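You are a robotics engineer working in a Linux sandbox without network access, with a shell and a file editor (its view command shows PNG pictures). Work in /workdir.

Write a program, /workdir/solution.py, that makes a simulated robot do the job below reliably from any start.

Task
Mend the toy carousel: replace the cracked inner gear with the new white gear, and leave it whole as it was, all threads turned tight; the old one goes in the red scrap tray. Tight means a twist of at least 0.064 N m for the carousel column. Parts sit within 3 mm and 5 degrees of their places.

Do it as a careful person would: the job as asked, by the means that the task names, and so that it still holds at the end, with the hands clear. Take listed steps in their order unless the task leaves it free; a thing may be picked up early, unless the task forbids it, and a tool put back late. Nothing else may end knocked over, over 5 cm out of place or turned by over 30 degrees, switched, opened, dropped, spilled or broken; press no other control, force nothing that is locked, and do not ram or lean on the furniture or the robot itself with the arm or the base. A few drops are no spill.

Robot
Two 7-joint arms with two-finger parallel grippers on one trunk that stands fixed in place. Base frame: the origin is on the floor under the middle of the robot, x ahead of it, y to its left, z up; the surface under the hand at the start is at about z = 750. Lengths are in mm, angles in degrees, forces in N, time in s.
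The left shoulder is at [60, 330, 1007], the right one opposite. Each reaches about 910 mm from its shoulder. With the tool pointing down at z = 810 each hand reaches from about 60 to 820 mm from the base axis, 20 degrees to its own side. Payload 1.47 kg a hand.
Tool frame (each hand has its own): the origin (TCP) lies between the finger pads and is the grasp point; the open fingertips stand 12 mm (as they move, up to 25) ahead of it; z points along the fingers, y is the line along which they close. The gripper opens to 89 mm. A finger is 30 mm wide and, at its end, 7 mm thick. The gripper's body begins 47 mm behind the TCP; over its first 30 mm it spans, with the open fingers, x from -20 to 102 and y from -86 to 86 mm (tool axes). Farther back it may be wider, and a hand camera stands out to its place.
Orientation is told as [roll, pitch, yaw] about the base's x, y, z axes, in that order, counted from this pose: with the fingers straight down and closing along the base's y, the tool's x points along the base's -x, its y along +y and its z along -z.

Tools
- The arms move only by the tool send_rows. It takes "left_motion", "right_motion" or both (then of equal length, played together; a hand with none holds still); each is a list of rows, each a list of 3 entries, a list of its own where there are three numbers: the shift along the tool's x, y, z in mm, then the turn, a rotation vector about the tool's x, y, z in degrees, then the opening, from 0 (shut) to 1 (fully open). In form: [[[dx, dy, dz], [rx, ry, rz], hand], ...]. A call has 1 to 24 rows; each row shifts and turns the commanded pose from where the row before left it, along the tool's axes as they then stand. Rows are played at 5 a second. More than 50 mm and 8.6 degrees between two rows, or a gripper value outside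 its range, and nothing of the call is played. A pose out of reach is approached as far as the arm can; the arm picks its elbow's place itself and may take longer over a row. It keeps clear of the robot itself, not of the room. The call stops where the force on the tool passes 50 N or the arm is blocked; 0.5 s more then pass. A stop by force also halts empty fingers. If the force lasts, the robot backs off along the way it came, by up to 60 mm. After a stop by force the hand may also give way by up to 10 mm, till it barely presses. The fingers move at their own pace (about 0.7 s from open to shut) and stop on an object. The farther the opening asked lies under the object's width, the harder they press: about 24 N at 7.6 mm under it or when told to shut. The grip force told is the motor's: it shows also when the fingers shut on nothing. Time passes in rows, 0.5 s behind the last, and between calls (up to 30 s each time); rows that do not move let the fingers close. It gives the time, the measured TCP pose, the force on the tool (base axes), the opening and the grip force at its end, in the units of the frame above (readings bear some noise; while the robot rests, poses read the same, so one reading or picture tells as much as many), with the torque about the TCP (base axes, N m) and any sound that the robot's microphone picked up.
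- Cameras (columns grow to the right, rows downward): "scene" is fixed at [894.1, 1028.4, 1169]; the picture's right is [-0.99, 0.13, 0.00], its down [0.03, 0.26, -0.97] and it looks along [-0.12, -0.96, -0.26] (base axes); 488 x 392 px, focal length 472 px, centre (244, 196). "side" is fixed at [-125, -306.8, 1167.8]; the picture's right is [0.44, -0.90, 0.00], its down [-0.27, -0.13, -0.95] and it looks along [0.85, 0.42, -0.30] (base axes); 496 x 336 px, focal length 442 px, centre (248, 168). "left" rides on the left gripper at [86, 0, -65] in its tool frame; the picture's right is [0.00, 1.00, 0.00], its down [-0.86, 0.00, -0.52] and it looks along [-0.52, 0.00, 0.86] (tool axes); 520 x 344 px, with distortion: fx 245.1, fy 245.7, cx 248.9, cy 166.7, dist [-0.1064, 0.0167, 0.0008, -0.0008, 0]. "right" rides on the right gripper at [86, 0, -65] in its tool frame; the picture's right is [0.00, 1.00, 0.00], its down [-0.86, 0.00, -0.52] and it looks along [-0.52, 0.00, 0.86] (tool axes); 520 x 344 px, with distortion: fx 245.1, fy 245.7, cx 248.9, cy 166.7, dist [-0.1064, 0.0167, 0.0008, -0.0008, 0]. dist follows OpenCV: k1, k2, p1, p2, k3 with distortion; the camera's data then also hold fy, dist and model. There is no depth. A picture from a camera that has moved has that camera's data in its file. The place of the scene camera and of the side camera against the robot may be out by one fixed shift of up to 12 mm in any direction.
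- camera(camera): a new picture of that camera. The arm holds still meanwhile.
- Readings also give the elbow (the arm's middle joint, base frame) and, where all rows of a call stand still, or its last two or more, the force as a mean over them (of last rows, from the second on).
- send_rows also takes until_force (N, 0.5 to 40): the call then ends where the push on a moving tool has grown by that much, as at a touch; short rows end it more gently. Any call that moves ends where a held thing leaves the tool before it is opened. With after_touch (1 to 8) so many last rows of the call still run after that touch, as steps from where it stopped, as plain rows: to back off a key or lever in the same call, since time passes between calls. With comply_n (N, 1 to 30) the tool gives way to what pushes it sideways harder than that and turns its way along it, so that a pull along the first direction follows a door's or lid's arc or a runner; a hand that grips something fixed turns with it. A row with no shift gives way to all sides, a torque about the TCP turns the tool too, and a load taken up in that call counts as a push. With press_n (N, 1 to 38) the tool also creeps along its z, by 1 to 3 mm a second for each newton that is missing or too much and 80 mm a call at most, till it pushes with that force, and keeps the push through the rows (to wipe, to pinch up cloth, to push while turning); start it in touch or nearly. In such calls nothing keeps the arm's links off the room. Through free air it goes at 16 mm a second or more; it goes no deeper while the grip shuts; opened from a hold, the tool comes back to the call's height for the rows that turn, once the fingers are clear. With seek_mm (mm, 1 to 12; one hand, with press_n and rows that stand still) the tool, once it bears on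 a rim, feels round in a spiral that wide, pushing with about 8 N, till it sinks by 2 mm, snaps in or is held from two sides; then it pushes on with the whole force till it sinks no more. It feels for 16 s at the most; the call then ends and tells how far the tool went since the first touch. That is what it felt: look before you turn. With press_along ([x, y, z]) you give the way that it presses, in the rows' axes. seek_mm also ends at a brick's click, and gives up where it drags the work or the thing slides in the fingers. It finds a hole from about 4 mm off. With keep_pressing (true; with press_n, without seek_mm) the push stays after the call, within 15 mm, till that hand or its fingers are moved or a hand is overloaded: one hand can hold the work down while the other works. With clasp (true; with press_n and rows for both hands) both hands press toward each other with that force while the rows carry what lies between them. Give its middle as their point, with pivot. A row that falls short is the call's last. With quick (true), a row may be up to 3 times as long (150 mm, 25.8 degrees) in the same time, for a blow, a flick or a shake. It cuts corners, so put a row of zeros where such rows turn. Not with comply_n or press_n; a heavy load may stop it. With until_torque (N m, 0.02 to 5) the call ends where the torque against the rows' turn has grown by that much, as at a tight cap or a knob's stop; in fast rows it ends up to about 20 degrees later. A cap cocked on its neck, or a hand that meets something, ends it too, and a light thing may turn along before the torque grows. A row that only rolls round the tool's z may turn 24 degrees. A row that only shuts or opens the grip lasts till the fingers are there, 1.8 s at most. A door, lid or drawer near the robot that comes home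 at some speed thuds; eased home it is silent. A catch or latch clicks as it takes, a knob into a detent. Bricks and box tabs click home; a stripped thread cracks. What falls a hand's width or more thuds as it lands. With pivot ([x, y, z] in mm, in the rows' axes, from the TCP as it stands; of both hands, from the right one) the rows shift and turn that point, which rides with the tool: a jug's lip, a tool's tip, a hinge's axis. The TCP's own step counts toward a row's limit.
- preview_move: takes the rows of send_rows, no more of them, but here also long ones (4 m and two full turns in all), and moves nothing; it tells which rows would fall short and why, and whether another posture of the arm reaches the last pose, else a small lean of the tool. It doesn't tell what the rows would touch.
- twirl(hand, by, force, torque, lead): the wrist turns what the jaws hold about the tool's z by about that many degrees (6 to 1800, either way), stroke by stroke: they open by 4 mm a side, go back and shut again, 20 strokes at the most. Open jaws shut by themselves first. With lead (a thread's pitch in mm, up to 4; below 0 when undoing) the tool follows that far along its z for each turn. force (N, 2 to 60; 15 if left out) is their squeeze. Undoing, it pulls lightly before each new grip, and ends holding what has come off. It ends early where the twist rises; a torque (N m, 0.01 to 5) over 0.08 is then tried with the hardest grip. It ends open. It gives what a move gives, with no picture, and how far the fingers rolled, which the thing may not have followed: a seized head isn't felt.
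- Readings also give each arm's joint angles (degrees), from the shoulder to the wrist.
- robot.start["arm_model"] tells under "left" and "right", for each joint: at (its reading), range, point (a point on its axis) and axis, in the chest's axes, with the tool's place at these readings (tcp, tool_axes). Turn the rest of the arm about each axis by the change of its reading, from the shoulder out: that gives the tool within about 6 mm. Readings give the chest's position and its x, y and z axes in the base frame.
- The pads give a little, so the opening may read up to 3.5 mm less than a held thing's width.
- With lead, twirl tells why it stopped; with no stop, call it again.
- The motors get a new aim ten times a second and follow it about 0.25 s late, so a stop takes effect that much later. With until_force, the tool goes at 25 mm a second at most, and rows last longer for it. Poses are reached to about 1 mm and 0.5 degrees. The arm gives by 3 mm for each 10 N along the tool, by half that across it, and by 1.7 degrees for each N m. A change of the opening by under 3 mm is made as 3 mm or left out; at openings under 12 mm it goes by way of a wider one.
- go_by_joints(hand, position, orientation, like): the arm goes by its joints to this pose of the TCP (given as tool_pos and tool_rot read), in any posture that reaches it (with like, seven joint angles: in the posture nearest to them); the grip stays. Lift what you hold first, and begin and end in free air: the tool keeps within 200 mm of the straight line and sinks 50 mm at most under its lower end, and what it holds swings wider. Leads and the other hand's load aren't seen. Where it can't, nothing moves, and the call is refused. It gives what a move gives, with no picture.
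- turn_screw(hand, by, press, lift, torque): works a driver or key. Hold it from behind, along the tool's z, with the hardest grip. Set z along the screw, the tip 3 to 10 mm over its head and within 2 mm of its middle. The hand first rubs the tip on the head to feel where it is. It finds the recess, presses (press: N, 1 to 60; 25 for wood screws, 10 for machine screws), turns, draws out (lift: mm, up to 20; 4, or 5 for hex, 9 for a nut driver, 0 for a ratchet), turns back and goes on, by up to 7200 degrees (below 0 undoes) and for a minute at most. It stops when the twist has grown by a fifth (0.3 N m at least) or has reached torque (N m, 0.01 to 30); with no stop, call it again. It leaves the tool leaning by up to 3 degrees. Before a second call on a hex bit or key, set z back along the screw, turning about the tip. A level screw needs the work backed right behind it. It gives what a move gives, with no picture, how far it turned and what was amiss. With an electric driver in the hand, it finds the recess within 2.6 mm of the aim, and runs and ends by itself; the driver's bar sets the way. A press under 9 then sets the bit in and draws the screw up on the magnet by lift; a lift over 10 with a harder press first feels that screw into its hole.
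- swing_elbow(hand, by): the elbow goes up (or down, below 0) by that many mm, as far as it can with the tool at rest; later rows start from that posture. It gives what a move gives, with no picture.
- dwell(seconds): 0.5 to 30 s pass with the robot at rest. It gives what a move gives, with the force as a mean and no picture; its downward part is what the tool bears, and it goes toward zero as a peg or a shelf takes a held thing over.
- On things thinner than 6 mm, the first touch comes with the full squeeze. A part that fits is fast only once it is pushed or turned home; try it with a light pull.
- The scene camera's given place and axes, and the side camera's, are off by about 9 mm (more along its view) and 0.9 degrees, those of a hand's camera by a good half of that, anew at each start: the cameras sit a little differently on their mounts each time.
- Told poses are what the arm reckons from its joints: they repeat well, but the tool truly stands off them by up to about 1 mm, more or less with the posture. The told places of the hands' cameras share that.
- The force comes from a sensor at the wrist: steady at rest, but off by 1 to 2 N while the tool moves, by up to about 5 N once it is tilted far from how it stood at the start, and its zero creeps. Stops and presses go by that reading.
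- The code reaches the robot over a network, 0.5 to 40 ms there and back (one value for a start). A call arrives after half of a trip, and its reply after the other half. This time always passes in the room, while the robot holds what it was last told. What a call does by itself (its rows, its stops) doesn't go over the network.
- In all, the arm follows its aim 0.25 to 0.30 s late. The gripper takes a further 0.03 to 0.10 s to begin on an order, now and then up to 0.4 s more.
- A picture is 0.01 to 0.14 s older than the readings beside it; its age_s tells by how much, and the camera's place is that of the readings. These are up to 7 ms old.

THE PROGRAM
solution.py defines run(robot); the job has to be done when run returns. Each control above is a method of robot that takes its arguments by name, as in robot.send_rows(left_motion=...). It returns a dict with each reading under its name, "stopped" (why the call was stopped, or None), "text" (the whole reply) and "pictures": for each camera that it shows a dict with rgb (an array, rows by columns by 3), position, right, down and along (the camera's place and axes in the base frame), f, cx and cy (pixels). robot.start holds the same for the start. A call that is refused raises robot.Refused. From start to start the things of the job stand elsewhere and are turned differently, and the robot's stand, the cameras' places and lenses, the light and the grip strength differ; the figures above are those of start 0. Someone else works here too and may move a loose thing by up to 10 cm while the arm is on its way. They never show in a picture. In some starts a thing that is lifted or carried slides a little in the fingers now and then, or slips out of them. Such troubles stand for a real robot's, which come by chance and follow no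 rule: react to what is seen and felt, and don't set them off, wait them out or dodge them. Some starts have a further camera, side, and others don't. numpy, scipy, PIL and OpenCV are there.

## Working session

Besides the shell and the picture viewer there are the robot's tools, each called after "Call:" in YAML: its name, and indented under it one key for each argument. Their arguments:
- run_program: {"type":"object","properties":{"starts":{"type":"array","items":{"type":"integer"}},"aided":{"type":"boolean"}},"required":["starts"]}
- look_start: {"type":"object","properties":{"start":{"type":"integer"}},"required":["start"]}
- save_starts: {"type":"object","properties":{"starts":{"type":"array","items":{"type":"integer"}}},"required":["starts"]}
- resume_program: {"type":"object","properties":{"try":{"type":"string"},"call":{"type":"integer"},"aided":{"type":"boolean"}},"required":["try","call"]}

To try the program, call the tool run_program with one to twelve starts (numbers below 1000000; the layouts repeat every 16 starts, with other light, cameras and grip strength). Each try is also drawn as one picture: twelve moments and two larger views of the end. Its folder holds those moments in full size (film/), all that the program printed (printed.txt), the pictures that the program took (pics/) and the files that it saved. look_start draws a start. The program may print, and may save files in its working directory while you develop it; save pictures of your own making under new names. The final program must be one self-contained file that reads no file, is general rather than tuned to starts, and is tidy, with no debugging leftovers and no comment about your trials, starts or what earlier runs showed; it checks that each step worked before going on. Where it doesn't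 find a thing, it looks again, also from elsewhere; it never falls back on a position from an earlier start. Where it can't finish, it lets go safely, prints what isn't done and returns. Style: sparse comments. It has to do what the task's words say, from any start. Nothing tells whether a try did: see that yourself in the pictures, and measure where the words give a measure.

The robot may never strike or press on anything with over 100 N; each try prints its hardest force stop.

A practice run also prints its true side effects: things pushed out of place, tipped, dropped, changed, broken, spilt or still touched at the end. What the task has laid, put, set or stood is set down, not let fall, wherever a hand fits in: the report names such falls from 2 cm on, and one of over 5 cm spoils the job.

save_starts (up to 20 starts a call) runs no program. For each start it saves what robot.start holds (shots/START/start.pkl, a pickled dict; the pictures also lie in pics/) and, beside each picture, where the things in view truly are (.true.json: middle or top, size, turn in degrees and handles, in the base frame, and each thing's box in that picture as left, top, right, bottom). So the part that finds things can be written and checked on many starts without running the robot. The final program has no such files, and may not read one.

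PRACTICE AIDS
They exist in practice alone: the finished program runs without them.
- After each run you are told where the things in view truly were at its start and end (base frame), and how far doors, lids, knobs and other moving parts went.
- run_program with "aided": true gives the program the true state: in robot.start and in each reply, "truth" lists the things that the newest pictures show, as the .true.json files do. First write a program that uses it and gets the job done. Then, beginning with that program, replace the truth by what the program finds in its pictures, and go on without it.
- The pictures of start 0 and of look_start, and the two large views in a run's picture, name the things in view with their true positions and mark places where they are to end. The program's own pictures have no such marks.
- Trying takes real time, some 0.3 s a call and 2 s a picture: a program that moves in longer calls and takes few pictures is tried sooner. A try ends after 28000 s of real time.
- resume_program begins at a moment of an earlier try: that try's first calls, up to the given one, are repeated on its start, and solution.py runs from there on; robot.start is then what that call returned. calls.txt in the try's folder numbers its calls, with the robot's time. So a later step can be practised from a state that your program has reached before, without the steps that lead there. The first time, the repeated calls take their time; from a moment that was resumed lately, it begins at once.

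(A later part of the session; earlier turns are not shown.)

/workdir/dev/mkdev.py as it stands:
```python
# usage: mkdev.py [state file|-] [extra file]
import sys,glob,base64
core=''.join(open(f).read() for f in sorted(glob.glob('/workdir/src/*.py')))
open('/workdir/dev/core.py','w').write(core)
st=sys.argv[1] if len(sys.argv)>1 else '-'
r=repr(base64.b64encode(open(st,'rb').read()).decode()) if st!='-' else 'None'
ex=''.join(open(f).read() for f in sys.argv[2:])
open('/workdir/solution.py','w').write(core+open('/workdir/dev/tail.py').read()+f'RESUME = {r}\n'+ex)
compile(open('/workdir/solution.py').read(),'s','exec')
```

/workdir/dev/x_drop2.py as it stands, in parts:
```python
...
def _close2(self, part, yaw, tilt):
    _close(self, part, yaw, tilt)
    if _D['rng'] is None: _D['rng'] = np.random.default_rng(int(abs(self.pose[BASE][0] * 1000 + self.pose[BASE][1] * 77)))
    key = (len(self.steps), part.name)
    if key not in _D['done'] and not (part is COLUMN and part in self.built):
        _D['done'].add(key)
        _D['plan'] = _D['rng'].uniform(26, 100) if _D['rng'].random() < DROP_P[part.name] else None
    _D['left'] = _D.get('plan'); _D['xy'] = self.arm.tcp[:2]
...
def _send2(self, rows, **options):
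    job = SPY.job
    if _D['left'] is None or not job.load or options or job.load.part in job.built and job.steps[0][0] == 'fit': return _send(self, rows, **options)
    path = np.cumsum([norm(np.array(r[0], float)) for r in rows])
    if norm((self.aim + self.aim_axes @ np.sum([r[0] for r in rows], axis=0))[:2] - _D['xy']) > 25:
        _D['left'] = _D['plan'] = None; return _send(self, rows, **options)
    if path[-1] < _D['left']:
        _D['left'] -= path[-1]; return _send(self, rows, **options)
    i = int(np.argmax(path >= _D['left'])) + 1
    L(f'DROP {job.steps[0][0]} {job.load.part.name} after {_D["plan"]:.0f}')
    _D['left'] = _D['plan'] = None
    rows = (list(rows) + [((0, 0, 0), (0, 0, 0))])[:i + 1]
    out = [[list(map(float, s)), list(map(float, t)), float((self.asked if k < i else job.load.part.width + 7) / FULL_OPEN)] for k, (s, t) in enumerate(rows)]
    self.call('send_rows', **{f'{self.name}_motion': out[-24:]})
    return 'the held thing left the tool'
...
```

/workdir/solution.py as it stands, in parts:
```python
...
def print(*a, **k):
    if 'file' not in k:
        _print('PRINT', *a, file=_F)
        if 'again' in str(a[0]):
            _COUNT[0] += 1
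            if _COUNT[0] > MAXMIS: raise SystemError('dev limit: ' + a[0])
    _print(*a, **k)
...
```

```bash
cd /workdir; awk '/=== remove cover/{exit} 1' runs/058_start178/log.txt | grep -v "^#.*pic" | grep -v "spot " | grep -v other | sed -E 's/ T\[[^]]*\]//' | cut -c1-150 | head -34; awk '/=== remove cover/{exit} 1' runs/058_start178/log.txt | grep "spot " | sed -n 1,60p | awk '{for(i=1;i<=NF;i++) if($i=="score") print $(i+1), $0}' | sort -r | head -5 | cut -c1-110
```

```text
=== remove platform at call 144
> recover platform
> search platform
> inspect platform
#145 t200 l2  p[584.5 7.5 919.1] r[0.0 -0.1 148.3] F[-0.3 -0.2 -0.3] w88.5 f0.0  
#146 t201 l1  p[584.6 7.5 919.3] r[0.0 -0.1 148.4] F[-0.5 0.0 -0.1] w88.5 f0.0  
   see platform True [589.0 -8.1 785.1 0.0] moved 0.0 ERR [5.0 8.9] true [584.0, -17.0, 819.0] yaw -149.0 tilt 16
#148 t207 l1  p[586.5 -10.0 919.3] r[0.0 -0.1 147.4] F[-0.1 0.5 0.1] w88.5 f0.1  
#149 t207 l1  p[586.1 -10.9 919.2] r[0.0 -0.1 147.3] F[0.0 0.0 -0.3] w88.5 f0.0  
   see platform True [588.4 -9.0 786.2 0.0] moved 0.9 ERR [4.4 8.0] true [584.0, -17.0, 819.0] yaw -149.0 tilt 16
> hover platform
#151 t215 l4  p[585.9 -11.0 919.7] r[-0.2 0.0 -134.6] F[-0.2 -0.1 -0.6] w51.7 f0.1  
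#152 t216 l3  p[581.7 -16.4 882.7] r[0.1 19.8 -135.4] F[-1.1 0.0 -0.3] w51.7 f0.0  
#153 t217 l1  p[581.7 -16.4 870.6] r[0.2 20.0 -135.3] F[0.0 0.5 0.8] w51.7 f0.1  
#154 t217 l1  p[581.5 -16.0 869.7] r[0.0 20.2 -135.3] F[0.1 0.1 -0.1] w51.7 f0.1  
   see platform True [588.5 -8.8 786.9 22.8] moved 0.2 ERR [4.5 8.2] true [584.0, -17.0, 819.0] yaw -149.0 tilt 16
#156 t219 l1  p[581.1 -16.6 883.2] r[0.0 20.2 -135.4] F[-0.6 0.0 -0.2] w51.7 f0.0  
#157 t220 l2  p[582.6 -18.0 884.4] r[0.2 20.0 -122.1] F[-0.6 0.0 -0.3] w51.7 f0.1  
#158 t220 l1  p[583.0 -17.3 870.8] r[0.2 20.1 -122.2] F[0.2 0.1 0.4] w51.7 f0.0  
#159 t221 l1  p[582.9 -17.2 870.5] r[0.1 20.1 -122.2] F[0.2 0.4 -0.5] w51.7 f0.0  
   see platform True [588.4 -9.1 787.3 22.8] moved 0.3 ERR [4.4 7.9] true [584.0, -17.0, 819.0] yaw -149.0 tilt 16
> grasp platform
> hover platform
#161 t223 l1  p[582.6 -17.8 884.6] r[0.2 20.1 -122.2] F[-0.3 0.6 0.0] w51.7 f0.0  
#162 t223 l1  p[584.2 -17.9 883.8] r[-0.2 19.8 -120.8] F[-0.5 0.4 -0.5] w51.7 f0.1  
#163 t224 l1  p[582.7 -17.6 870.9] r[-0.1 20.1 -120.8] F[-0.3 0.2 -0.8] w51.7 f0.1  
#164 t225 l1  p[582.8 -17.6 871.1] r[0.0 20.1 -120.8] F[-0.3 0.2 -0.5] w51.7 f0.1  
   see platform True [588.1 -9.2 787.8 22.8] moved 0.4 ERR [4.1 7.8] true [584.0, -17.0, 819.0] yaw -149.0 tilt 16
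#166 t226 l1  p[583.5 -17.6 884.9] r[-0.1 20.1 -120.8] F[-0.7 0.3 -0.9] w51.7 f0.1  
#167 t227 l1  p[584.5 -16.3 884.9] r[0.1 15.1 -119.5] F[-0.4 0.5 -0.1] w51.7 f0.0  
#168 t229 l1  p[583.5 -16.6 871.4] r[0.1 15.1 -119.5] F[0.1 0.4 -0.4] w51.7 f0.1  
#169 t230 l1  p[583.6 -16.6 871.3] r[0.1 15.1 -119.5] F[0.1 0.3 -0.3] w51.7 f0.0  
   see platform True [588.3 -9.6 787.8 22.8] moved 0.4 ERR [4.3 7.4] true [584.0, -17.0, 819.0] yaw -149.0 tilt 16
#171 t232 l1  p[584.1 -16.8 884.2] r[0.1 15.0 -119.6] F[0.1 -0.1 -0.3] w51.7 f0.1  
0.73      spot yellow r24 [588.4 -9.1 787.3 22.8 15.2 -9.0] score 0.73 0.1s
0.70      spot yellow r24 [588.5 -8.8 786.9 0.0 16.1 -10.1] score 0.70 0.2s
0.55      spot yellow r24 [589.0 -8.1 785.1 0.0 14.3 -16.7] score 0.55 0.2s
0.54      spot yellow r24 [589.0 -8.1 785.0 0.0 13.8 -16.9] score 0.54 0.2s
0.54      spot yellow r24 [588.9 -8.2 784.5 0.0 15.7 -16.5] score 0.54 0.2s
```

```bash
cd /workdir; sed -e "s/^DROP_P = .*/DROP_P = {'canopy': .3, 'column': .0, 'platform': .45, 'cover': .45, 'drive wheel': .0, 'cracked gear': .0, 'white gear': .0}/" -e "s/uniform(26, 100)/uniform(90, 240)/" -e "s/_D\['xy'\]) > 25/_D['xy']) > 2500/" dev/x_drop2.py > dev/x_drop3.py; python dev/mkdev.py - dev/x_drop3.py
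```

```text
(no output)
```

Call:
run_program:
  starts: [181,182,183,184,185,186]
  aided: true

```text
start 181: the program ran to its end; ended at 748 s after 564 calls; force stops 0; side effects: none; picture: runs/059_start181/film.png
truly, at the start (base frame, mm): carousel base middle [647.0, 126.0, 804.0], turned -132.0 degrees; white gear middle [759.0, 356.0, 766.0], turned -75.0 degrees; carousel cover middle [647.0, 126.0, 799.0], turned -132.0 degrees; horse platform middle [647.0, 126.0, 855.0], turned -132.0 degrees; striped canopy middle [647.0, 126.0, 941.0], turned -132.0 degrees; carousel column middle [647.0, 126.0, 888.0], turned -132.0 degrees; scrap tray top [697.0, -118.0, 754.0], turned -51.0 degrees
truly, at the end (base frame, mm): carousel base middle [649.0, 126.0, 804.0], turned -131.0 degrees; white gear middle [625.0, 99.0, 782.0], turned 63.0 degrees; carousel cover middle [649.0, 126.0, 799.0], turned -131.0 degrees; horse platform middle [649.0, 126.0, 855.0], turned -124.0 degrees; striped canopy middle [649.0, 126.0, 941.0], turned -132.0 degrees; carousel column middle [649.0, 126.0, 889.0], turned 57.0 degrees; cracked inner gear middle [692.0, -114.0, 766.0], turned 145.0 degrees; scrap tray top [697.0, -118.0, 754.0], turned -51.0 degrees
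truly, parts that move: rear wheels turns from 0 (shut) to 360 (open) degrees: 0 at the start, 0 to 0 on the way, 0 at the end; front wheels turns from 0 (shut) to 360 (open) degrees: 0 at the start, 0 to 0 on the way, 0 at the end
the platform slipped out of the fingers; trying again
the platform slipped out of the fingers; trying again
the column is tight at 0.11 N m
the canopy slipped out of the fingers; trying again

start 182: the program ran to its end; ended at 859 s after 632 calls; force stops 0; side effects: none; picture: runs/059_start182/film.png
truly, at the start (base frame, mm): carousel base middle [631.0, -63.0, 804.0], turned -92.0 degrees; white gear middle [821.0, 85.0, 766.0], turned -148.0 degrees; carousel cover middle [631.0, -63.0, 799.0], turned -92.0 degrees; horse platform middle [631.0, -63.0, 855.0], turned -92.0 degrees; striped canopy middle [631.0, -63.0, 941.0], turned -92.0 degrees; carousel column middle [631.0, -63.0, 888.0], turned -92.0 degrees; scrap tray top [568.0, -263.0, 754.0], turned -139.0 degrees
truly, at the end (base frame, mm): carousel base middle [632.0, -62.0, 804.0], turned -90.0 degrees; white gear middle [632.0, -98.0, 782.0], turned -97.0 degrees; carousel cover middle [632.0, -62.0, 799.0], turned -78.0 degrees; horse platform middle [633.0, -63.0, 855.0], turned -88.0 degrees; striped canopy middle [633.0, -62.0, 941.0], turned -93.0 degrees; carousel column middle [632.0, -62.0, 889.0], turned 74.0 degrees; cracked inner gear middle [568.0, -262.0, 766.0], turned -172.0 degrees; scrap tray top [568.0, -262.0, 754.0], turned -139.0 degrees
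truly, parts that move: drive stick turns from 0 (shut) to 25 (open) degrees: -0 at the start, -0 to -0 on the way, -0 at the end; rear wheels turns from 0 (shut) to 360 (open) degrees: 0 at the start, 0 to 0 on the way, 0 at the end; front wheels turns from 0 (shut) to 360 (open) degrees: 0 at the start, 0 to 0 on the way, 0 at the end; pink box lid turns from 0 (shut) to 115 (open) degrees: -0 at the start, -0 to -0 on the way, -0 at the end
the cover slipped out of the fingers; trying again
the platform slipped out of the fingers; trying again
the column is tight at 0.11 N m

start 183: the program ran to its end; ended at 588 s after 364 calls; force stops 0; side effects: none; picture: runs/059_start183/film.png
truly, at the start (base frame, mm): carousel base middle [676.0, 140.0, 804.0], turned -107.0 degrees; white gear middle [773.0, 334.0, 766.0], turned -83.0 degrees; carousel cover middle [676.0, 140.0, 799.0], turned -107.0 degrees; horse platform middle [676.0, 140.0, 855.0], turned -107.0 degrees; striped canopy middle [676.0, 140.0, 941.0], turned -107.0 degrees; carousel column middle [676.0, 140.0, 888.0], turned -107.0 degrees; scrap tray top [683.0, -107.0, 754.0], turned -93.0 degrees; red scrap tray middle [683.0, -107.0, 759.0], turned -93.0 degrees
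truly, at the end (base frame, mm): carousel base middle [676.0, 140.0, 804.0], turned -107.0 degrees; white gear middle [666.0, 106.0, 782.0], turned -100.0 degrees; blue drive wheel middle [676.0, 140.0, 797.0], turned -107.0 degrees; carousel cover middle [649.0, 334.0, 792.0], turned -96.0 degrees; horse platform middle [606.0, 291.0, 781.0], turned -146.0 degrees; striped canopy middle [604.0, 612.0, 782.0], turned -62.0 degrees; carousel column middle [589.0, 27.0, 792.0], turned -138.0 degrees; cracked inner gear middle [679.0, -106.0, 766.0], turned -34.0 degrees; scrap tray top [683.0, -107.0, 754.0], turned -93.0 degrees
truly, parts that move: drive stick turns from 0 (shut) to 25 (open) degrees: -0 at the start, -0 to -0 on the way, -0 at the end; rear wheels turns from 0 (shut) to 360 (open) degrees: 0 at the start, 0 to 0 on the way, 0 at the end
the cover slipped out of the fingers; trying again
Stopped: the cover was not found.
Not done: fit the cover; fit the platform; fit the column; fit the canopy

start 184: the program ran to its end; ended at 714 s after 568 calls; force stops 0; side effects: none; picture: runs/059_start184/film.png
truly, at the start (base frame, mm): carousel base middle [679.0, 58.0, 804.0], turned 164.0 degrees; white gear middle [921.0, 201.0, 766.0], turned -135.0 degrees; carousel cover middle [679.0, 58.0, 799.0], turned 164.0 degrees; horse platform middle [679.0, 58.0, 855.0], turned 164.0 degrees; striped canopy middle [679.0, 58.0, 941.0], turned 164.0 degrees; carousel column middle [679.0, 58.0, 888.0], turned 164.0 degrees; scrap tray top [541.0, -152.0, 754.0], turned -108.0 degrees; red scrap tray middle [541.0, -152.0, 759.0], turned -108.0 degrees
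truly, at the end (base frame, mm): carousel base middle [678.0, 58.0, 804.0], turned 163.0 degrees; white gear middle [643.0, 68.0, 782.0], turned 144.0 degrees; carousel cover middle [679.0, 58.0, 799.0], turned 172.0 degrees; horse platform middle [679.0, 57.0, 855.0], turned 165.0 degrees; striped canopy middle [679.0, 58.0, 941.0], turned 165.0 degrees; carousel column middle [678.0, 58.0, 889.0], turned -11.0 degrees; cracked inner gear middle [540.0, -151.0, 766.0], turned 136.0 degrees; scrap tray top [541.0, -152.0, 754.0], turned -108.0 degrees
truly, parts that move: drive stick turns from 0 (shut) to 25 (open) degrees: -0 at the start, -0 to -0 on the way, -0 at the end; rear wheels turns from 0 (shut) to 360 (open) degrees: 0 at the start, 0 to 0 on the way, 0 at the end; front wheels turns from 0 (shut) to 360 (open) degrees: 0 at the start, 0 to 0 on the way, 0 at the end
the cover slipped out of the fingers; trying again
the platform slipped out of the fingers; trying again
the column is tight at 0.11 N m

start 185: the program ran to its end; ended at 917 s after 671 calls; force stops 0; side effects: carousel cover was dropped, not set down; carousel deck was dropped, not set down; carousel canopy was dropped, not set down; picture: runs/059_start185/film.png
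truly, at the start (base frame, mm): carousel base middle [649.0, 51.0, 804.0], turned -128.0 degrees; white gear middle [797.0, 170.0, 766.0], turned -107.0 degrees; carousel cover middle [649.0, 51.0, 799.0], turned -128.0 degrees; horse platform middle [649.0, 51.0, 855.0], turned -128.0 degrees; striped canopy middle [649.0, 51.0, 941.0], turned -128.0 degrees; carousel column middle [649.0, 51.0, 888.0], turned -128.0 degrees; scrap tray top [426.0, -102.0, 754.0], turned -166.0 degrees; red scrap tray middle [426.0, -102.0, 759.0], turned -166.0 degrees
truly, at the end (base frame, mm): carousel base middle [650.0, 52.0, 804.0], turned -130.0 degrees; white gear middle [627.0, 23.0, 782.0], turned -64.0 degrees; carousel cover middle [650.0, 52.0, 799.0], turned -113.0 degrees; horse platform middle [650.0, 51.0, 855.0], turned -128.0 degrees; striped canopy middle [649.0, 52.0, 941.0], turned 112.0 degrees; cracked inner gear middle [425.0, -101.0, 766.0], turned 130.0 degrees; scrap tray top [426.0, -102.0, 754.0], turned -166.0 degrees
truly, parts that move: drive stick turns from 0 (shut) to 25 (open) degrees: -0 at the start, -0 to -0 on the way, -0 at the end; front wheels turns from 0 (shut) to 360 (open) degrees: 0 at the start, 0 to 0 on the way, 0 at the end; rear wheels turns from 0 (shut) to 360 (open) degrees: 0 at the start, 0 to 0 on the way, 0 at the end
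the platform slipped out of the fingers; trying again
the cover slipped out of the fingers; trying again
the cover slipped out of the fingers; trying again
the platform slipped out of the fingers; trying again
the column is tight at 0.11 N m
the canopy slipped out of the fingers; trying again

start 186: the program ran to its end; ended at 819 s after 586 calls; force stops 0; side effects: none; picture: runs/059_start186/film.png
truly, at the start (base frame, mm): carousel base middle [674.0, -15.0, 804.0], turned -121.0 degrees; white gear middle [862.0, 73.0, 766.0], turned -125.0 degrees; carousel cover middle [674.0, -15.0, 799.0], turned -121.0 degrees; horse platform middle [674.0, -15.0, 855.0], turned -121.0 degrees; striped canopy middle [674.0, -15.0, 941.0], turned -121.0 degrees; carousel column middle [674.0, -15.0, 888.0], turned -121.0 degrees; scrap tray top [595.0, -237.0, 754.0], turned -145.0 degrees; red scrap tray middle [595.0, -237.0, 759.0], turned -145.0 degrees
truly, at the end (base frame, mm): carousel base middle [673.0, -13.0, 804.0], turned -118.0 degrees; white gear middle [656.0, -45.0, 782.0], turned -92.0 degrees; carousel cover middle [673.0, -13.0, 799.0], turned -93.0 degrees; horse platform middle [673.0, -13.0, 855.0], turned -123.0 degrees; striped canopy middle [673.0, -13.0, 941.0], turned -121.0 degrees; carousel column middle [673.0, -13.0, 889.0], turned 2.0 degrees; cracked inner gear middle [595.0, -237.0, 766.0], turned 175.0 degrees; scrap tray top [595.0, -237.0, 754.0], turned -145.0 degrees
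truly, parts that move: drive stick turns from 0 (shut) to 25 (open) degrees: -0 at the start, -0 to -0 on the way, -0 at the end; rear wheels turns from 0 (shut) to 360 (open) degrees: 0 at the start, 0 to 0 on the way, 0 at the end; front wheels turns from 0 (shut) to 360 (open) degrees: 0 at the start, 0 to 0 on the way, 0 at the end; pink box lid turns from 0 (shut) to 115 (open) degrees: -0 at the start, -0 to -0 on the way, -0 at the end; blue pencil case lid turns from 0 (shut) to 115 (open) degrees: -0 at the start, -0 to -0 on the way, -0 at the end
the cover slipped out of the fingers; trying again
the column is tight at 0.11 N m
```

```bash
cd /workdir && cat src/*.py > solution.py && python -c "import solution; print('ok')" && wc -l solution.py && awk 'length>120' solution.py | wc -l && grep -n "open(\|pickle\|truth\|np.save\|imwrite" solution.py; cp solution.py dev/final_060.py
```

```text
ok
1736 solution.py
0
600:    def is_open(self, xy):
1151:            fresh = (xy for xy in places if self.map.is_open(xy) and all(norm(xy - p) > r for p, r in taken))
```

```bash
cd /workdir && sed -n 1,620p solution.py
```

```text
"""Mend the toy carousel: take it apart, swap the cracked gear for the white one, rebuild it."""
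from contextlib import suppress
from dataclasses import dataclass
from itertools import chain, islice

import cv2
import numpy as np
from scipy import ndimage
from scipy.optimize import least_squares
from scipy.spatial.transform import Rotation

TABLE = 750.0
FULL_OPEN = 88.7
DOWN = np.diag([-1.0, 1.0, -1.0])


class Stuck(Exception):
    pass


def wrap(angle, period=360.0):
    return (angle + period / 2) % period - period / 2


def norm(v):
    return np.linalg.norm(v, axis=-1)


def at(xy, z):
    return np.array([xy[0], xy[1], z], float)


def heading(degrees):
    a = np.radians(degrees)
    return np.stack([np.cos(a), np.sin(a)], -1)


def bearing(v):
    return np.degrees(np.arctan2(v[..., 1], v[..., 0]))


def circle(radius, z, degrees):
    xy = radius * heading(degrees)
    return np.concatenate([xy, np.full(xy.shape[:-1] + (1,), float(z))], -1)


def grid(centre, half, step):
    ticks = step * np.arange(-(half // step), half // step + 1)
    return np.stack(np.meshgrid(ticks, ticks, indexing="ij"), -1).reshape(-1, 2) + centre[:2]


def ramp(x, zero, one):
    return np.clip((x - zero) / (one - zero), 0, 1)


def tool_axes(roll, pitch, yaw):
    return Rotation.from_euler("xyz", [roll, pitch, yaw], degrees=True).as_matrix() @ DOWN


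# A part's pose is [x, y, z of its foot, yaw, lean about x, lean about y].
def upright(xy, z, yaw=0.0):
    return np.array([xy[0], xy[1], z, yaw, 0, 0], float)


def pose_axes(pose):
    spin, tip = Rotation.from_rotvec([(0, 0, pose[3]), (*pose[4:], 0)], degrees=True).as_matrix()
    return tip @ spin


def pose_of(foot, axes):
    tip = np.degrees(np.arccos(np.clip(axes[2, 2], -1, 1))) * heading(bearing(axes[:, 2]) + 90)
    return np.r_[foot, bearing(pose_axes(np.r_[foot, 0, tip]).T @ axes[:, 0]), tip]


def placed(points, pose):
    return points @ pose_axes(pose).T + pose[:3]


def lean(pose):
    return norm(pose[4:])


def tipped(pose):
    return lean(pose) > 6


# ---------------------------------------------------------------- the parts

@dataclass(frozen=True)
class Ring:
    """A painted upright tube; a part's shape is a few of these."""
    paint: str
    outer: float
    low: float
    high: float
    inner: float = 0.0
    x: float = 0.0
    y: float = 0.0


@dataclass(frozen=True)
class Part:
    name: str
    shape: tuple
    seat: float = 0.0    # its foot over the table when built in
    entry: float = 0.0   # its foot over the table where it first meets the spindle, pin or peg
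    grip: float = 0.0    # the TCP over its foot
    width: float = 0.0   # between the fingers
    topple: tuple = ()   # the leans at which it can lie when it has fallen over

    @property
    def radius(self):
        return max(ring.outer for ring in self.shape)

    @property
    def height(self):
        return max(ring.high for ring in self.shape)

    @property
    def wide(self):
        return self.radius > 50

    def middle(self, pose):
        return placed(np.array([0, 0, self.height / 2]), pose)

    def foot_height(self, slant):
        """How high its foot is when it rests at this lean."""
        return max(heading(slant) @ (-z, ring.outer) for ring in self.shape for z in (ring.low, ring.high))

    def fallen(self, xy, level):
        """The poses in which it may lie with its middle over this place; a wide part may be propped on something."""
        slants, step = ((12, 24, 36), 40) if self.wide else (self.topple, 12)
        return [np.r_[xy[:2] - self.height / 2 * heading(slant)[1] * heading(way), level + self.foot_height(slant),
                      0, slant * heading(way + 90)] for slant in slants for way in range(0, 360, step)]


def gear(name, paint):
    shape = (Ring(paint, 19.4, 0, 6), Ring(paint, 6.8, 6, 24.5, 1.9), Ring("bore", 1.9, 6, 24.5))
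    return Part(name, shape, seat=20, entry=42, grip=33.5, width=14)


PIN_RADIUS = 35.7
BASE = Part("base", (Ring("green", 70, 0, 28, 60.5), Ring("green", 65, 28, 35, 60.5),
                     Ring("grey", 60.5, 0, 20), Ring("plain", 4, 20, 96), Ring("plain", 3, 96, 108)))
MOTOR = Ring("tan", 5.5, 20, 27, x=29.3, y=-24.3)
OLD_GEAR = gear("cracked gear", "tan")
NEW_GEAR = gear("white gear", "white")
WHEEL = Part("drive wheel", (Ring("blue", 8, 0, 12), Ring("blue", 28.7, 12, 18.2),
                             Ring("blue", 11, 18.2, 54, 4), Ring("bore", 4, 18.2, 54)),
             seat=20, entry=109, grip=57.5, width=21.5, topple=(30, 117))
COVER = Part("cover", (Ring("green", 69.8, 0, 28.5, 12), Ring("gold", 21, 28.5, 43, 12),
                       Ring("plain", 12, 0, 43)),
             seat=28, entry=108, grip=54.4, width=42)
PLATFORM = Part("platform", (Ring("yellow", 76, 0, 5), Ring("gold", 16, 5, 21.5, 4.2),
                             Ring("bore", 4.2, 5, 21.5)),
                seat=74, entry=108, grip=31.3, width=32)
COLUMN = Part("column", (Ring("gold", 15, 0, 14), Ring("teal", 15, 14, 62), Ring("gold", 15, 62, 70),
                         Ring("gold", 6, 70, 76), Ring("gold", 3.5, 76, 84)),
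              seat=96, entry=108, grip=68, width=30, topple=(90,))
CANOPY = Part("canopy", (Ring("plain", 80, 0, 11), Ring("plain", 55, 11, 28), Ring("plain", 12, 28, 65)),
              seat=158, entry=181, grip=69, width=22.8)
HORSE_RADIUS, HORSE_HEIGHT = 58.0, 63.0
ROOF_RIM, ROOF_SLOPE = 10.5, 0.42


def lifted(part, by, x=0.0):
    return tuple(Ring(r.paint, r.outer, r.low + by, r.high + by, r.inner, r.x + x, r.y) for r in part.shape)


def first_hit(shape, eye, rays):
    """The distance along each unit ray to the shape, and the paint that it meets."""
    depth, paint = np.full(len(rays), np.inf), np.full(len(rays), "", object)
    flat = (rays[:, :2] ** 2).sum(1) + 1e-12
    for ring in shape:
        start = eye[:2] - (ring.x, ring.y)
        middle = -(rays[:, :2] @ start) / flat
        miss = start @ start - flat * middle ** 2
        outer, inner = (np.sqrt(np.maximum(r * r - miss, 0) / flat) for r in (ring.outer, ring.inner))
        ends = np.sort(np.subtract([ring.low, ring.high], eye[2]) / (rays[:, 2:] + 1e-12))
        enter = np.maximum(ends[:, 0], middle - outer)
        enter = np.where(abs(enter - middle) < inner, middle + inner, enter)
        hit = (enter < np.minimum(ends[:, 1], middle + outer)) & (enter < depth)
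        depth[hit], paint[hit] = enter[hit], ring.paint
    return depth, paint


@dataclass
class Outline:
    """Points on the visible edges of a part, in its own frame, with the paint on either side."""
    points: np.ndarray
    across: np.ndarray
    ahead: np.ndarray
    behind: np.ndarray

    def only(self, keep):
        return Outline(self.points[keep], self.across[keep], self.ahead[keep], self.behind[keep])


def outline_of(shape, eye):
    points, along = [], []
    rims = {(ring.x, ring.y, r, z) for ring in shape for r in (ring.inner, ring.outer)
            for z in (ring.low, ring.high) if r}
    for x, y, r, z in sorted(rims):
        angles = np.linspace(0, 360, int(np.clip(3 * r, 16, 90)), endpoint=False)
        points.append(circle(r, z, angles) + (x, y, 0))
        along.append(circle(1, 0, angles + 90))
    for ring in shape:
        away = eye[:2] - (ring.x, ring.y)
        if norm(away) > ring.outer:
            sides = bearing(away) + np.degrees(np.arccos(ring.outer / norm(away))) * np.array([-1, 1])
            for z in np.arange(ring.low + 2, ring.high - 1, max(2.5, 1.2 * norm(eye) / norm(away))):
                points.append(circle(ring.outer, z, sides) + (ring.x, ring.y, 0))
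                along.append(np.array([[0, 0, 1.0]] * 2))
    points, along = np.vstack(points), np.vstack(along)
    distance = norm(points - eye)
    rays = (points - eye) / distance[:, None]
    across = np.cross(rays, along)
    across /= norm(across)[:, None]
    (depth_a, ahead), (depth_b, behind) = (first_hit(shape, eye, rays + side * across) for side in (0.002, -0.002))
    _, far_ahead = first_hit(shape, eye, rays + 0.008 * across)
    _, far_behind = first_hit(shape, eye, rays - 0.008 * across)
    keep = (ahead != behind) & (np.maximum(depth_a, depth_b) > distance - 2.5)
    keep &= (ahead == far_ahead) & (behind == far_behind) & (ahead != "plain") & (behind != "plain")
    return Outline(points, across, ahead, behind).only(keep)


def canopy_outline(eye):
    """The seams between the stripes and the rim; a red stripe begins at yaw 0."""
    points, along, ahead, behind = [], [], [], []
    for k in range(12):
        stripe, before = ("red", "white") if k % 2 == 0 else ("white", "red")
        for r in np.linspace(26, 75, 9):
            points.append(circle(r, ROOF_RIM + (80 - r) * ROOF_SLOPE, 30.0 * k))
            along.append(circle(1, -ROOF_SLOPE, 30.0 * k))
            ahead.append(before)
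            behind.append(stripe)
        for angle in 30.0 * k + np.linspace(5, 25, 4):
            points.append(circle(80, ROOF_RIM, angle))
            along.append(circle(1, 0, angle + 90))
            ahead.append("")
            behind.append(stripe)
    points = np.array(points)
    across = np.cross(points - eye, along)
    outline = Outline(points, across / norm(across)[:, None], np.array(ahead, object), np.array(behind, object))
    outward = ((eye - points)[:, :2] * points[:, :2]).sum(1) / norm(points[:, :2])
    rise = eye[2] - points[:, 2]
    return outline.only((rise > -0.6 * outward) & ((outline.ahead != "") | (outward < 0.05 * rise)))


# ---------------------------------------------------------------- pictures

class View:
    """A picture with its camera's model, corrected by `mount` (shift and turn in the camera's axes)."""

    def __init__(self, picture, mount=np.zeros(6), gains=np.ones(3)):
        self.picture = picture
        self.rgb = np.asarray(picture["rgb"], np.float32)[..., :3]
        self.focal = np.array([picture["f"], picture.get("fy") or picture["f"]])
        self.centre = np.array([picture["cx"], picture["cy"]])
        self.lens = list(picture.get("dist", np.zeros(5)))
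        self.aim(mount)
        self.clear = np.pad(np.ones(np.subtract(self.rgb.shape[:2], 6), np.float32), 3)
        self.light = (self.rgb / 255) ** 2.2
        self.tint(gains)

    def aim(self, mount):
        told = np.array([self.picture[k] for k in ("right", "down", "along")], float).T
        self.eye = np.array(self.picture["position"], float) + told @ mount[:3]
        self.axes = told @ Rotation.from_rotvec(mount[3:6], degrees=True).as_matrix()
        return self

    def tint(self, gains):
        smooth = cv2.GaussianBlur(self.rgb, (0, 0), 0.7) * np.float32(gains)
        self.hue, _, self.value = cv2.split(cv2.cvtColor(smooth, cv2.COLOR_RGB2HSV))
        self.saturation = (self.value - smooth.min(2)) / (self.value + 6)
        self.paints = {}

    def paint(self, name):
        """How much each pixel looks like this paint, from 0 to 1."""
        if name not in self.paints:
            if name in HUES:
                middle, spread, blur, least = HUES[name]
                match = ramp(abs(wrap(self.hue - middle)), spread + blur, spread)
                match = match * ramp(self.saturation, least / 2, least)
            elif name in ("white", "grey"):
                match = ramp(self.saturation, 0.24, 0.12)
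                if name == "white":
                    match = match * ramp(self.value / (ndimage.grey_erosion(self.value, 15) + 1), 0.7, 1.3)
            elif name == "teal":
                match = np.maximum(ramp(abs(self.hue - 170), 110, 85), ramp(self.saturation, 0.3, 0.1) * 0.7)
                match = match * (1 - self.paint("blue"))
            elif name == "bore":
                match = ramp(self.value / (ndimage.grey_closing(self.value, 25) + 1), 0.8, 0.5)
            else:
                match = np.zeros_like(self.value)
            self.paints[name] = match.astype(np.float32)
        return self.paints[name]

    def project(self, points):
        local = (points - self.eye) @ self.axes
        depth = np.maximum(local[..., 2], 1.0)
        x, y = local[..., 0] / depth, local[..., 1] / depth
        k1, k2, p1, p2, k3 = self.lens
        r2 = x * x + y * y
        near = np.minimum(r2, 2.5)
        scale = 1 + near * (k1 + near * (k2 + near * k3))
        u = x * scale + 2 * p1 * x * y + p2 * (near + 2 * x * x)
        v = y * scale + 2 * p2 * x * y + p1 * (near + 2 * y * y)
        return np.clip(np.stack([u, v], -1) * self.focal + self.centre, -3000, 3000)

    def sample(self, image, pixels):
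        flat = pixels.reshape(-1, pixels.shape[-2], 2).astype(np.float32)
        return cv2.remap(image, flat, None, cv2.INTER_LINEAR).reshape(pixels.shape[:-1] + image.shape[2:])

    def hide(self, points):
        """Leave out what lies behind the hull of these points."""
        hull = cv2.convexHull(np.round(self.project(points)).astype(np.int32))
        cv2.fillConvexPoly(self.clear, hull, 0)
        cv2.polylines(self.clear, [hull], True, 0, 4)

    def hide_fingers(self, tcp, axes, opening):
        # each block has two ends: half its width, its thickness, its place along the tool
        for block in (((12, 9, 25), (12, 9, -15)), ((17, 16, 6), (17, 16, -25)), ((22, 22, -16), (22, 50, -48))):
            for side in (-1, 1):
                corners = [(x, side * (opening / 2 + y), z)
                           for half, thick, z in block for x in (-half, half) for y in (0, thick)]
                self.hide(np.array(corners) @ axes.T + tcp)

    def hide_part(self, part, pose):
        angles = np.arange(0, 360, 10.0)
        for ring in part.shape:
            rims = np.vstack([circle(ring.outer + 1, z, angles) for z in (ring.low, ring.high)])
            self.hide(placed(rims + (ring.x, ring.y, 0), pose))


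# middle hue, half width, soft margin, least saturation
HUES = {"red": (357, 9, 6, 0.4), "gold": (44, 14, 15, 0.35), "tan": (46, 12, 10, 0.3), "yellow": (52, 9, 4, 0.25),
        "green": (132, 45, 27, 0.16), "blue": (215, 14, 10, 0.35), "pure teal": (148, 48, 10, 0.18)}
WARM = ("gold", "yellow", "")
KIN = {"yellow": "gold"}


def outline_in(view, shape, pose):
    eye = (view.eye - pose[:3]) @ pose_axes(pose)
    return canopy_outline(eye) if shape is CANOPY.shape else outline_of(shape, eye)


def paint_lead(view, outline, pixels):
    """How much more these pixels (..., point, 2) look like each point's paint ahead than the one behind."""
    lead = np.zeros(pixels.shape[:-1], np.float32)
    for name in set(outline.ahead) | set(outline.behind):
        sign = (outline.ahead == name).astype(np.float32) - (outline.behind == name)
        if name:
            lead[..., sign != 0] += sign[sign != 0] * view.sample(view.paint(name), pixels[..., sign != 0, :])
    return lead


def likeness(view, outline, pose, shifts, gap):
    """How well the outline fits the picture's paints and edges at each sideways shift, from 0 to 1."""
    moves = np.pad(shifts, ((0, 0), (0, 1)))[:, None]
    pixels = [view.project(placed(outline.points + side * gap * outline.across, pose) + moves)
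              for side in (3, 1, -1, -3)]
    ahead, behind = pixels[1:3]
    colours = np.stack([view.sample(view.rgb, each) for each in pixels])
    steps = norm(np.diff(colours, axis=0)) / (norm(colours[1:3]).mean(0) + 20)
    edge = np.clip((steps[1] - (steps[0] + steps[2]) / 2) / 0.08, -1, 1)
    for side, names in ((ahead, outline.ahead), (behind, outline.behind)):
        for name in set(names) - {"", "bore", "grey"}:
            edge[:, names == name] *= view.sample(view.paint(KIN.get(name, name)), side[:, names == name])
    contrast = np.clip(paint_lead(view, outline, ahead) - paint_lead(view, outline, behind), -1, 1)
    telling = ~(np.isin(outline.ahead, WARM) & np.isin(outline.behind, WARM))
    match = np.where(telling, (contrast + edge) / 2, edge)
    clear = view.sample(view.clear, ahead) * view.sample(view.clear, behind)
    return (match * clear).sum(1) / np.maximum(clear.sum(1), 0.4 * len(telling) + 1)


def edge_marks(view, outline, pose, span):
    """The picture's edges next to the outline: the points kept, their pixels and their normals."""
    pixels = view.project(placed(outline.points, pose))
    normal = view.project(placed(outline.points + 0.1 * outline.across, pose)) - pixels
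    normal /= norm(normal)[:, None] + 1e-9
    steps = np.arange(-span - 2.5, span + 2.6, 0.5)
    line = pixels + steps[:, None, None] * normal
    profile = sum(view.sample(view.light, line + side * normal[:, ::-1] * (1, -1)) for side in (-1, 0, 1)) / 3
    slope = norm(profile[7:-3] - profile[3:-7]) / (norm(profile).mean(0) + 0.003)
    lead = paint_lead(view, outline, line)
    weight = 0.12 + np.clip(lead[10:] - lead[:-10], -0.1, 1)
    padded = np.pad(slope, ((1, 1), (0, 0)), constant_values=9)
    peak = (slope >= padded[2:]) & (slope >= padded[:-2]) & (slope > 0.12)
    score = peak * np.sqrt(slope) * weight
    best, each = score.argmax(0), np.arange(len(pixels))
    before, top, after = (padded[best + k, each] for k in range(3))
    offset = steps[5:-5][best] + 0.25 * (before - after) / np.minimum(before - 2 * top + after, -1e-6)
    marks = pixels + offset[:, None] * normal
    keep = (score[best, each] > 0.04) & (view.sample(view.clear, marks) > 0.9)
    return outline.points[keep], marks[keep], normal[keep]


def misses(view, marks, pose):
    points, pixels, normal = marks
    return ((view.project(placed(points, pose)) - pixels) * normal).sum(1)


# The ways in which a pose may differ from the guess, one to a row.
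STANDING = np.diag([20, 20, 0.3, 0, 0, 0])[:3]
LOOSE = np.diag([10, 10, 6, 0, 4, 4])[[0, 1, 2, 4, 5]]


def refine(view, shape, guess, slack=STANDING):
    """Fit the shape to the picture's edges; gives the pose and how alike they are then."""
    propped = tipped(guess) and slack is STANDING
    if shape is CANOPY.shape or MOTOR in shape:
        slack = np.vstack([slack, [0, 0, 0, 10, 0, 0]])
    if propped:
        slack = np.vstack([slack, np.array([0, 0, 0, 0, -guess[5], guess[4]]) / 5])
    change, pose = np.zeros(len(slack)), guess
    for span in (5, 3, 2):
        outline = outline_in(view, shape, pose)
        marks = edge_marks(view, outline, pose, span) if len(outline.points) > 8 else ((),)
        if len(marks[0]) < 10:
            return pose, 0.0
        change = least_squares(lambda c: np.r_[soften(misses(view, marks, guess + c @ slack), span / 4), c],
                               change, x_scale=1 / np.maximum(norm(slack), 1), max_nfev=25).x
        pose = guess + change @ slack
    if propped:
        pose[4:] *= lean(guess) / lean(pose)
    gap = max(1.2, norm(view.eye - pose[:3]) / 130)
    return pose, likeness(view, outline, pose, np.zeros((1, 2)), gap)[0]


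def soften(errors, scale):
    return np.sign(errors) * np.sqrt(np.log1p((errors / scale) ** 2))


def matches(view, shape, guess, radius, slack=STANDING):
    """The refined fits within `radius` of the guess with their scores, the best first."""
    candidates = []
    rim = circle(max(30, shape[0].outer), 20, np.arange(0, 360, 30.0))
    for tile in grid(guess, radius + 24, 50):
        pose = np.r_[tile, guess[2:]]
        if view.sample(view.clear, view.project(placed(rim, pose))).any():
            candidates.append(best_shift(view, shape, pose, min(radius, 25)))
    candidates.sort(key=lambda c: -c[1])
    starts = [pose for pose, score in candidates[:5] if score > 0.6 * candidates[0][1] > 0]
    return sorted((refine(view, shape, pose, slack) for pose in starts + [guess]), key=lambda fit: -fit[1])


def spot(view, shape, guess, radius, slack=STANDING):
    return matches(view, shape, guess, radius, slack)[0]


def height_over(view, shape, pose, most):
    """How much higher than this pose the shape stands on the same upright axis, and how well it fits there."""
    slack = np.diag([0.3, 0.3, 10, 0, 0, 0])[:3]
    fits = [refine(view, shape, pose + (0, 0, up, 0, 0, 0), slack) for up in range(0, int(most) + 4, 4)]
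    found, score = max(fits, key=lambda fit: fit[1])
    return found[2] - pose[2], score


def askew_over(view, shape, pose, most):
    """The best fit of a shape that has come to rest at a slant over this pose, and its score."""
    slack = np.diag([3, 3, 10, 0, 6, 6])[[0, 1, 2, 4, 5]]
    fits = [refine(view, shape, pose + (0, 0, up, 0, *12 * heading(way)), slack)
            for up in range(4, min(int(most), 40) + 4, 8) for way in range(0, 360, 60)]
    return max(fits, key=lambda fit: fit[1])


def still_there(view, shape, pose):
    """Whether what little shows of a mostly hidden shape is where it was."""
    outline = outline_in(view, shape, pose)
    outline = outline.only(view.sample(view.clear, view.project(placed(outline.points, pose))) > 0.9)
    if len(outline.points) < 10:
        return False
    shifts = grid(np.zeros(2), 8, 1)
    scores = likeness(view, outline, pose, shifts, 1.5)
    return scores[norm(shifts) < 2.5].max() > max(0.22, 0.85 * scores.max())


def best_shift(view, shape, pose, half):
    shifts = grid(np.zeros(2), half, 2.5 if half > 8 else 1.25)
    if shape is CANOPY.shape:
        waves = stripe_waves(view, np.pad(shifts, ((0, 0), (0, 1))) + pose[:3])
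        best = abs(waves).argmax()
        yaw = pose[3] + wrap(np.degrees(np.angle(waves[best])) / 6 - 15 - pose[3], 60)
        return np.r_[pose[:2] + shifts[best], pose[2], yaw, pose[4:]], abs(waves[best])
    outline = outline_in(view, shape, pose)
    if len(outline.points) < 8:
        return pose, 0.0
    scores = likeness(view, outline.only(slice(None, None, 1 + len(outline.points) // 120)), pose, shifts,
                      2.2 if half > 8 else 1.4)
    return np.r_[pose[:2] + shifts[scores.argmax()], pose[2:]], scores.max()


def stripe_waves(view, feet):
    """The six-fold swing of red around a canopy with its foot at each of these places."""
    angles = np.arange(0, 360, 7.5)
    rings = np.vstack([circle(r, ROOF_RIM + (80 - r) * ROOF_SLOPE, angles) for r in (32, 52, 73)])
    pixels = view.project(feet[:, None] + rings)
    swing = (view.sample(view.paint("red"), pixels) - view.sample(view.paint("white"), pixels))
    swing *= view.sample(view.clear, pixels)
    return swing @ np.tile(np.exp(6j * np.radians(angles)), 3) / len(rings) * np.pi / 2


def find_canopy(views):
    """The best place for the canopy on the whole carousel in any of these views, and how striped it is."""
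    feet = np.pad(grid(np.array([500.0, 0.0]), 900, 8), ((0, 0), (0, 1)), constant_values=TABLE + CANOPY.seat)
    feet = feet[(feet[:, 0] > 100) & (feet[:, 0] < 950)]
    strength = [np.concatenate([abs(stripe_waves(view, batch)) for batch in np.array_split(feet, 12)])
                for view in views]
    strength = np.max(strength, axis=0)
    return feet[strength.argmax(), :2], strength.max()


def calibrate(views, poses):
    """The hand camera's mounting error and the canopy's pose that best explain its fits in all views."""
    sets = [(view, edge_marks(view, outline_in(view, CANOPY.shape, pose), pose, 2), pose[3])
            for view, pose in zip(views, poses)]

    def errors(x):
        pose = np.r_[x[6:10], 0, 0]
        each = [misses(view.aim(x[:6]), marks, pose + (0, 0, 0, 60 * round((yaw - poses[0][3]) / 60), 0, 0))
                for view, marks, yaw in sets]
        return np.concatenate(each + [x[:6] / (20, 20, 30, 2, 2, 2), [x[8] - TABLE - CANOPY.seat]])

    x = least_squares(errors, np.r_[np.zeros(6), poses[0][:4]], loss="soft_l1", f_scale=0.5).x
    x = least_squares(errors, x, loss="cauchy", f_scale=0.5).x
    return x[:6], np.r_[x[6:10], 0, 0], np.median(abs(errors(x)))


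def white_balance(views, pose):
    angles = pose[3] + 45 + 60 * np.arange(6.0)
    points = np.vstack([circle(r, ROOF_RIM + (80 - r) * ROOF_SLOPE, angles) for r in range(40, 76, 7)]) + pose[:3]
    colours = np.vstack([view.sample(view.rgb, view.project(points)) for view in views])
    colours = colours[(colours.min(1) > 50) & (colours.max(1) < 245)]
    if len(colours) < 10:
        return np.ones(3)
    return np.clip((1.02, 1, 0.93) / np.median(colours / colours[:, 1:2], axis=0), 0.8, 1.25)


def horse_yaw(view, pose):
    """The bearing of one of the four horses on the platform, and how plainly they show."""
    angles = np.arange(0, 360, 3.0)
    rings = np.stack([circle(HORSE_RADIUS + out, 28, angles) for out in (-3, 0, 3)])
    pixels = view.project(rings + pose[:3])
    clear = view.sample(view.clear, pixels).mean(0)
    horse = 1 - view.sample(view.paint("gold"), pixels).mean(0)
    horse, clear = ((x * clear).reshape(4, -1).sum(0) for x in (horse, 1))
    wave = (horse / (clear + 0.1)) @ np.exp(4j * np.radians(angles[:30])) / 30
    return np.degrees(np.angle(wave)) / 4, abs(wave)


class TableMap:
    """What the views show in the plane of the table top."""
    STEP = 4.0

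    def __init__(self, views, centre, half=560):
        side = 2 * int(half // self.STEP) + 1
        self.cells = grid(centre, half, self.STEP).reshape(side, side, 2)
        self.views, self.centre = views, centre

    def seen(self, view, image, z):
        pixels = view.project(np.pad(self.cells, ((0, 0), (0, 0), (0, 1)), constant_values=z))
        return view.sample(image, pixels), view.sample(view.clear, pixels) > 0.9

    def bare(self):
        """Cells that are smooth wood in some view and nothing else, but for glare, in any; and the cells seen."""
        wood, other, rough, seen = np.zeros((4,) + self.cells.shape[:2])
        for view in self.views:
            tinted = (abs(view.hue - 40) < 13) & (view.saturation < 0.78)
            is_wood = tinted & (view.saturation > 0.4)
            usual = np.median(view.value[is_wood]) if is_wood.any() else 255
            is_wood |= tinted & (view.saturation > 0.24) & (view.value > usual)
            glare = (view.saturation < 0.4) & (tinted | (view.value > 0.9 * usual))
            level = np.log(view.value + 15)
            detail = ndimage.maximum_filter(abs(level - cv2.GaussianBlur(level, (0, 0), 2)), 5)
            kinds, clear = self.seen(view, np.float32(np.dstack([is_wood, ~is_wood & ~glare, detail > 0.075])), TABLE)
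            for count, kind in zip((wood, other, rough), np.moveaxis(kinds, -1, 0)):
                count += clear & (kind > 0.5)
            seen += clear
        taken = ndimage.binary_opening((other > 0) | (wood == 0) | (rough > seen / 2), np.ones((2, 2)))
        patches, _ = ndimage.label(taken)
        return ~taken | (np.bincount(patches.ravel())[patches] < 25), seen > 0

    def measure(self, known):
        """Work out the room around each cell and where the clutter is, given circles that aren't clutter."""
        bare, seen = self.bare()
        for xy, radius in known:
            bare |= norm(self.cells - xy) < radius
        self.room = ndimage.distance_transform_edt(np.pad(bare, 1))[1:-1, 1:-1] * self.STEP
        tops, _ = ndimage.label(self.room > 12)
        areas = np.bincount(tops[tops > 0])
        self.room[areas[tops] < 500] = 0
        top = tops == areas.argmax()
        hull = cv2.convexHull(np.argwhere(top)[:, ::-1].astype(np.int32))
        self.own_top = cv2.fillConvexPoly(np.zeros(top.shape, np.uint8), hull, 1) > 0
        patches, _ = ndimage.label(self.own_top & ndimage.binary_opening(~bare & seen, iterations=4))
        self.clutter = self.cells[patches > 0]
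        self.heaps = self.cells[(patches > 0) & (np.bincount(patches.ravel())[patches] > 500)]

    def is_open(self, xy):
        """Whether a part could stand here: on the table and not among the heaps of clutter."""
        on_table = (self.own_top | (self.room > 20))[norm(self.cells - xy[:2]) < 16].any()
        return on_table and norm(self.heaps - xy[:2]).min(initial=np.inf) > 18

    def patches(self, paint, z, bluntness):
        """The cells of each patch of this paint at this height, and how many of them are holes in it."""
        seen = [self.seen(view, view.paint(paint), z) for view in self.views]
        painted = sum(match * clear for match, clear in seen) > sum(clear for _, clear in seen) / 2
        labels, count = ndimage.label(ndimage.binary_opening(ndimage.binary_fill_holes(painted), iterations=bluntness))
        return [(self.cells[labels == k], (~painted[labels == k]).sum()) for k in range(1, count + 1)]

    def columns(self):
        """The middle of each teal patch of the column's size, the nearest first."""
        middles = [cells.mean(0) for cells, _ in self.patches("pure teal", TABLE + 28, 1) if 10 < len(cells) < 190]
        return sorted(middles, key=lambda xy: norm(xy - self.centre))

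    def trays(self, paint, loaded=False):
        """The middle and yaw of each near patch of this paint with a tray's size and shape, the likeliest first."""
        found = []
        for cells, holes in self.patches(paint, TABLE + 12, 4):
```

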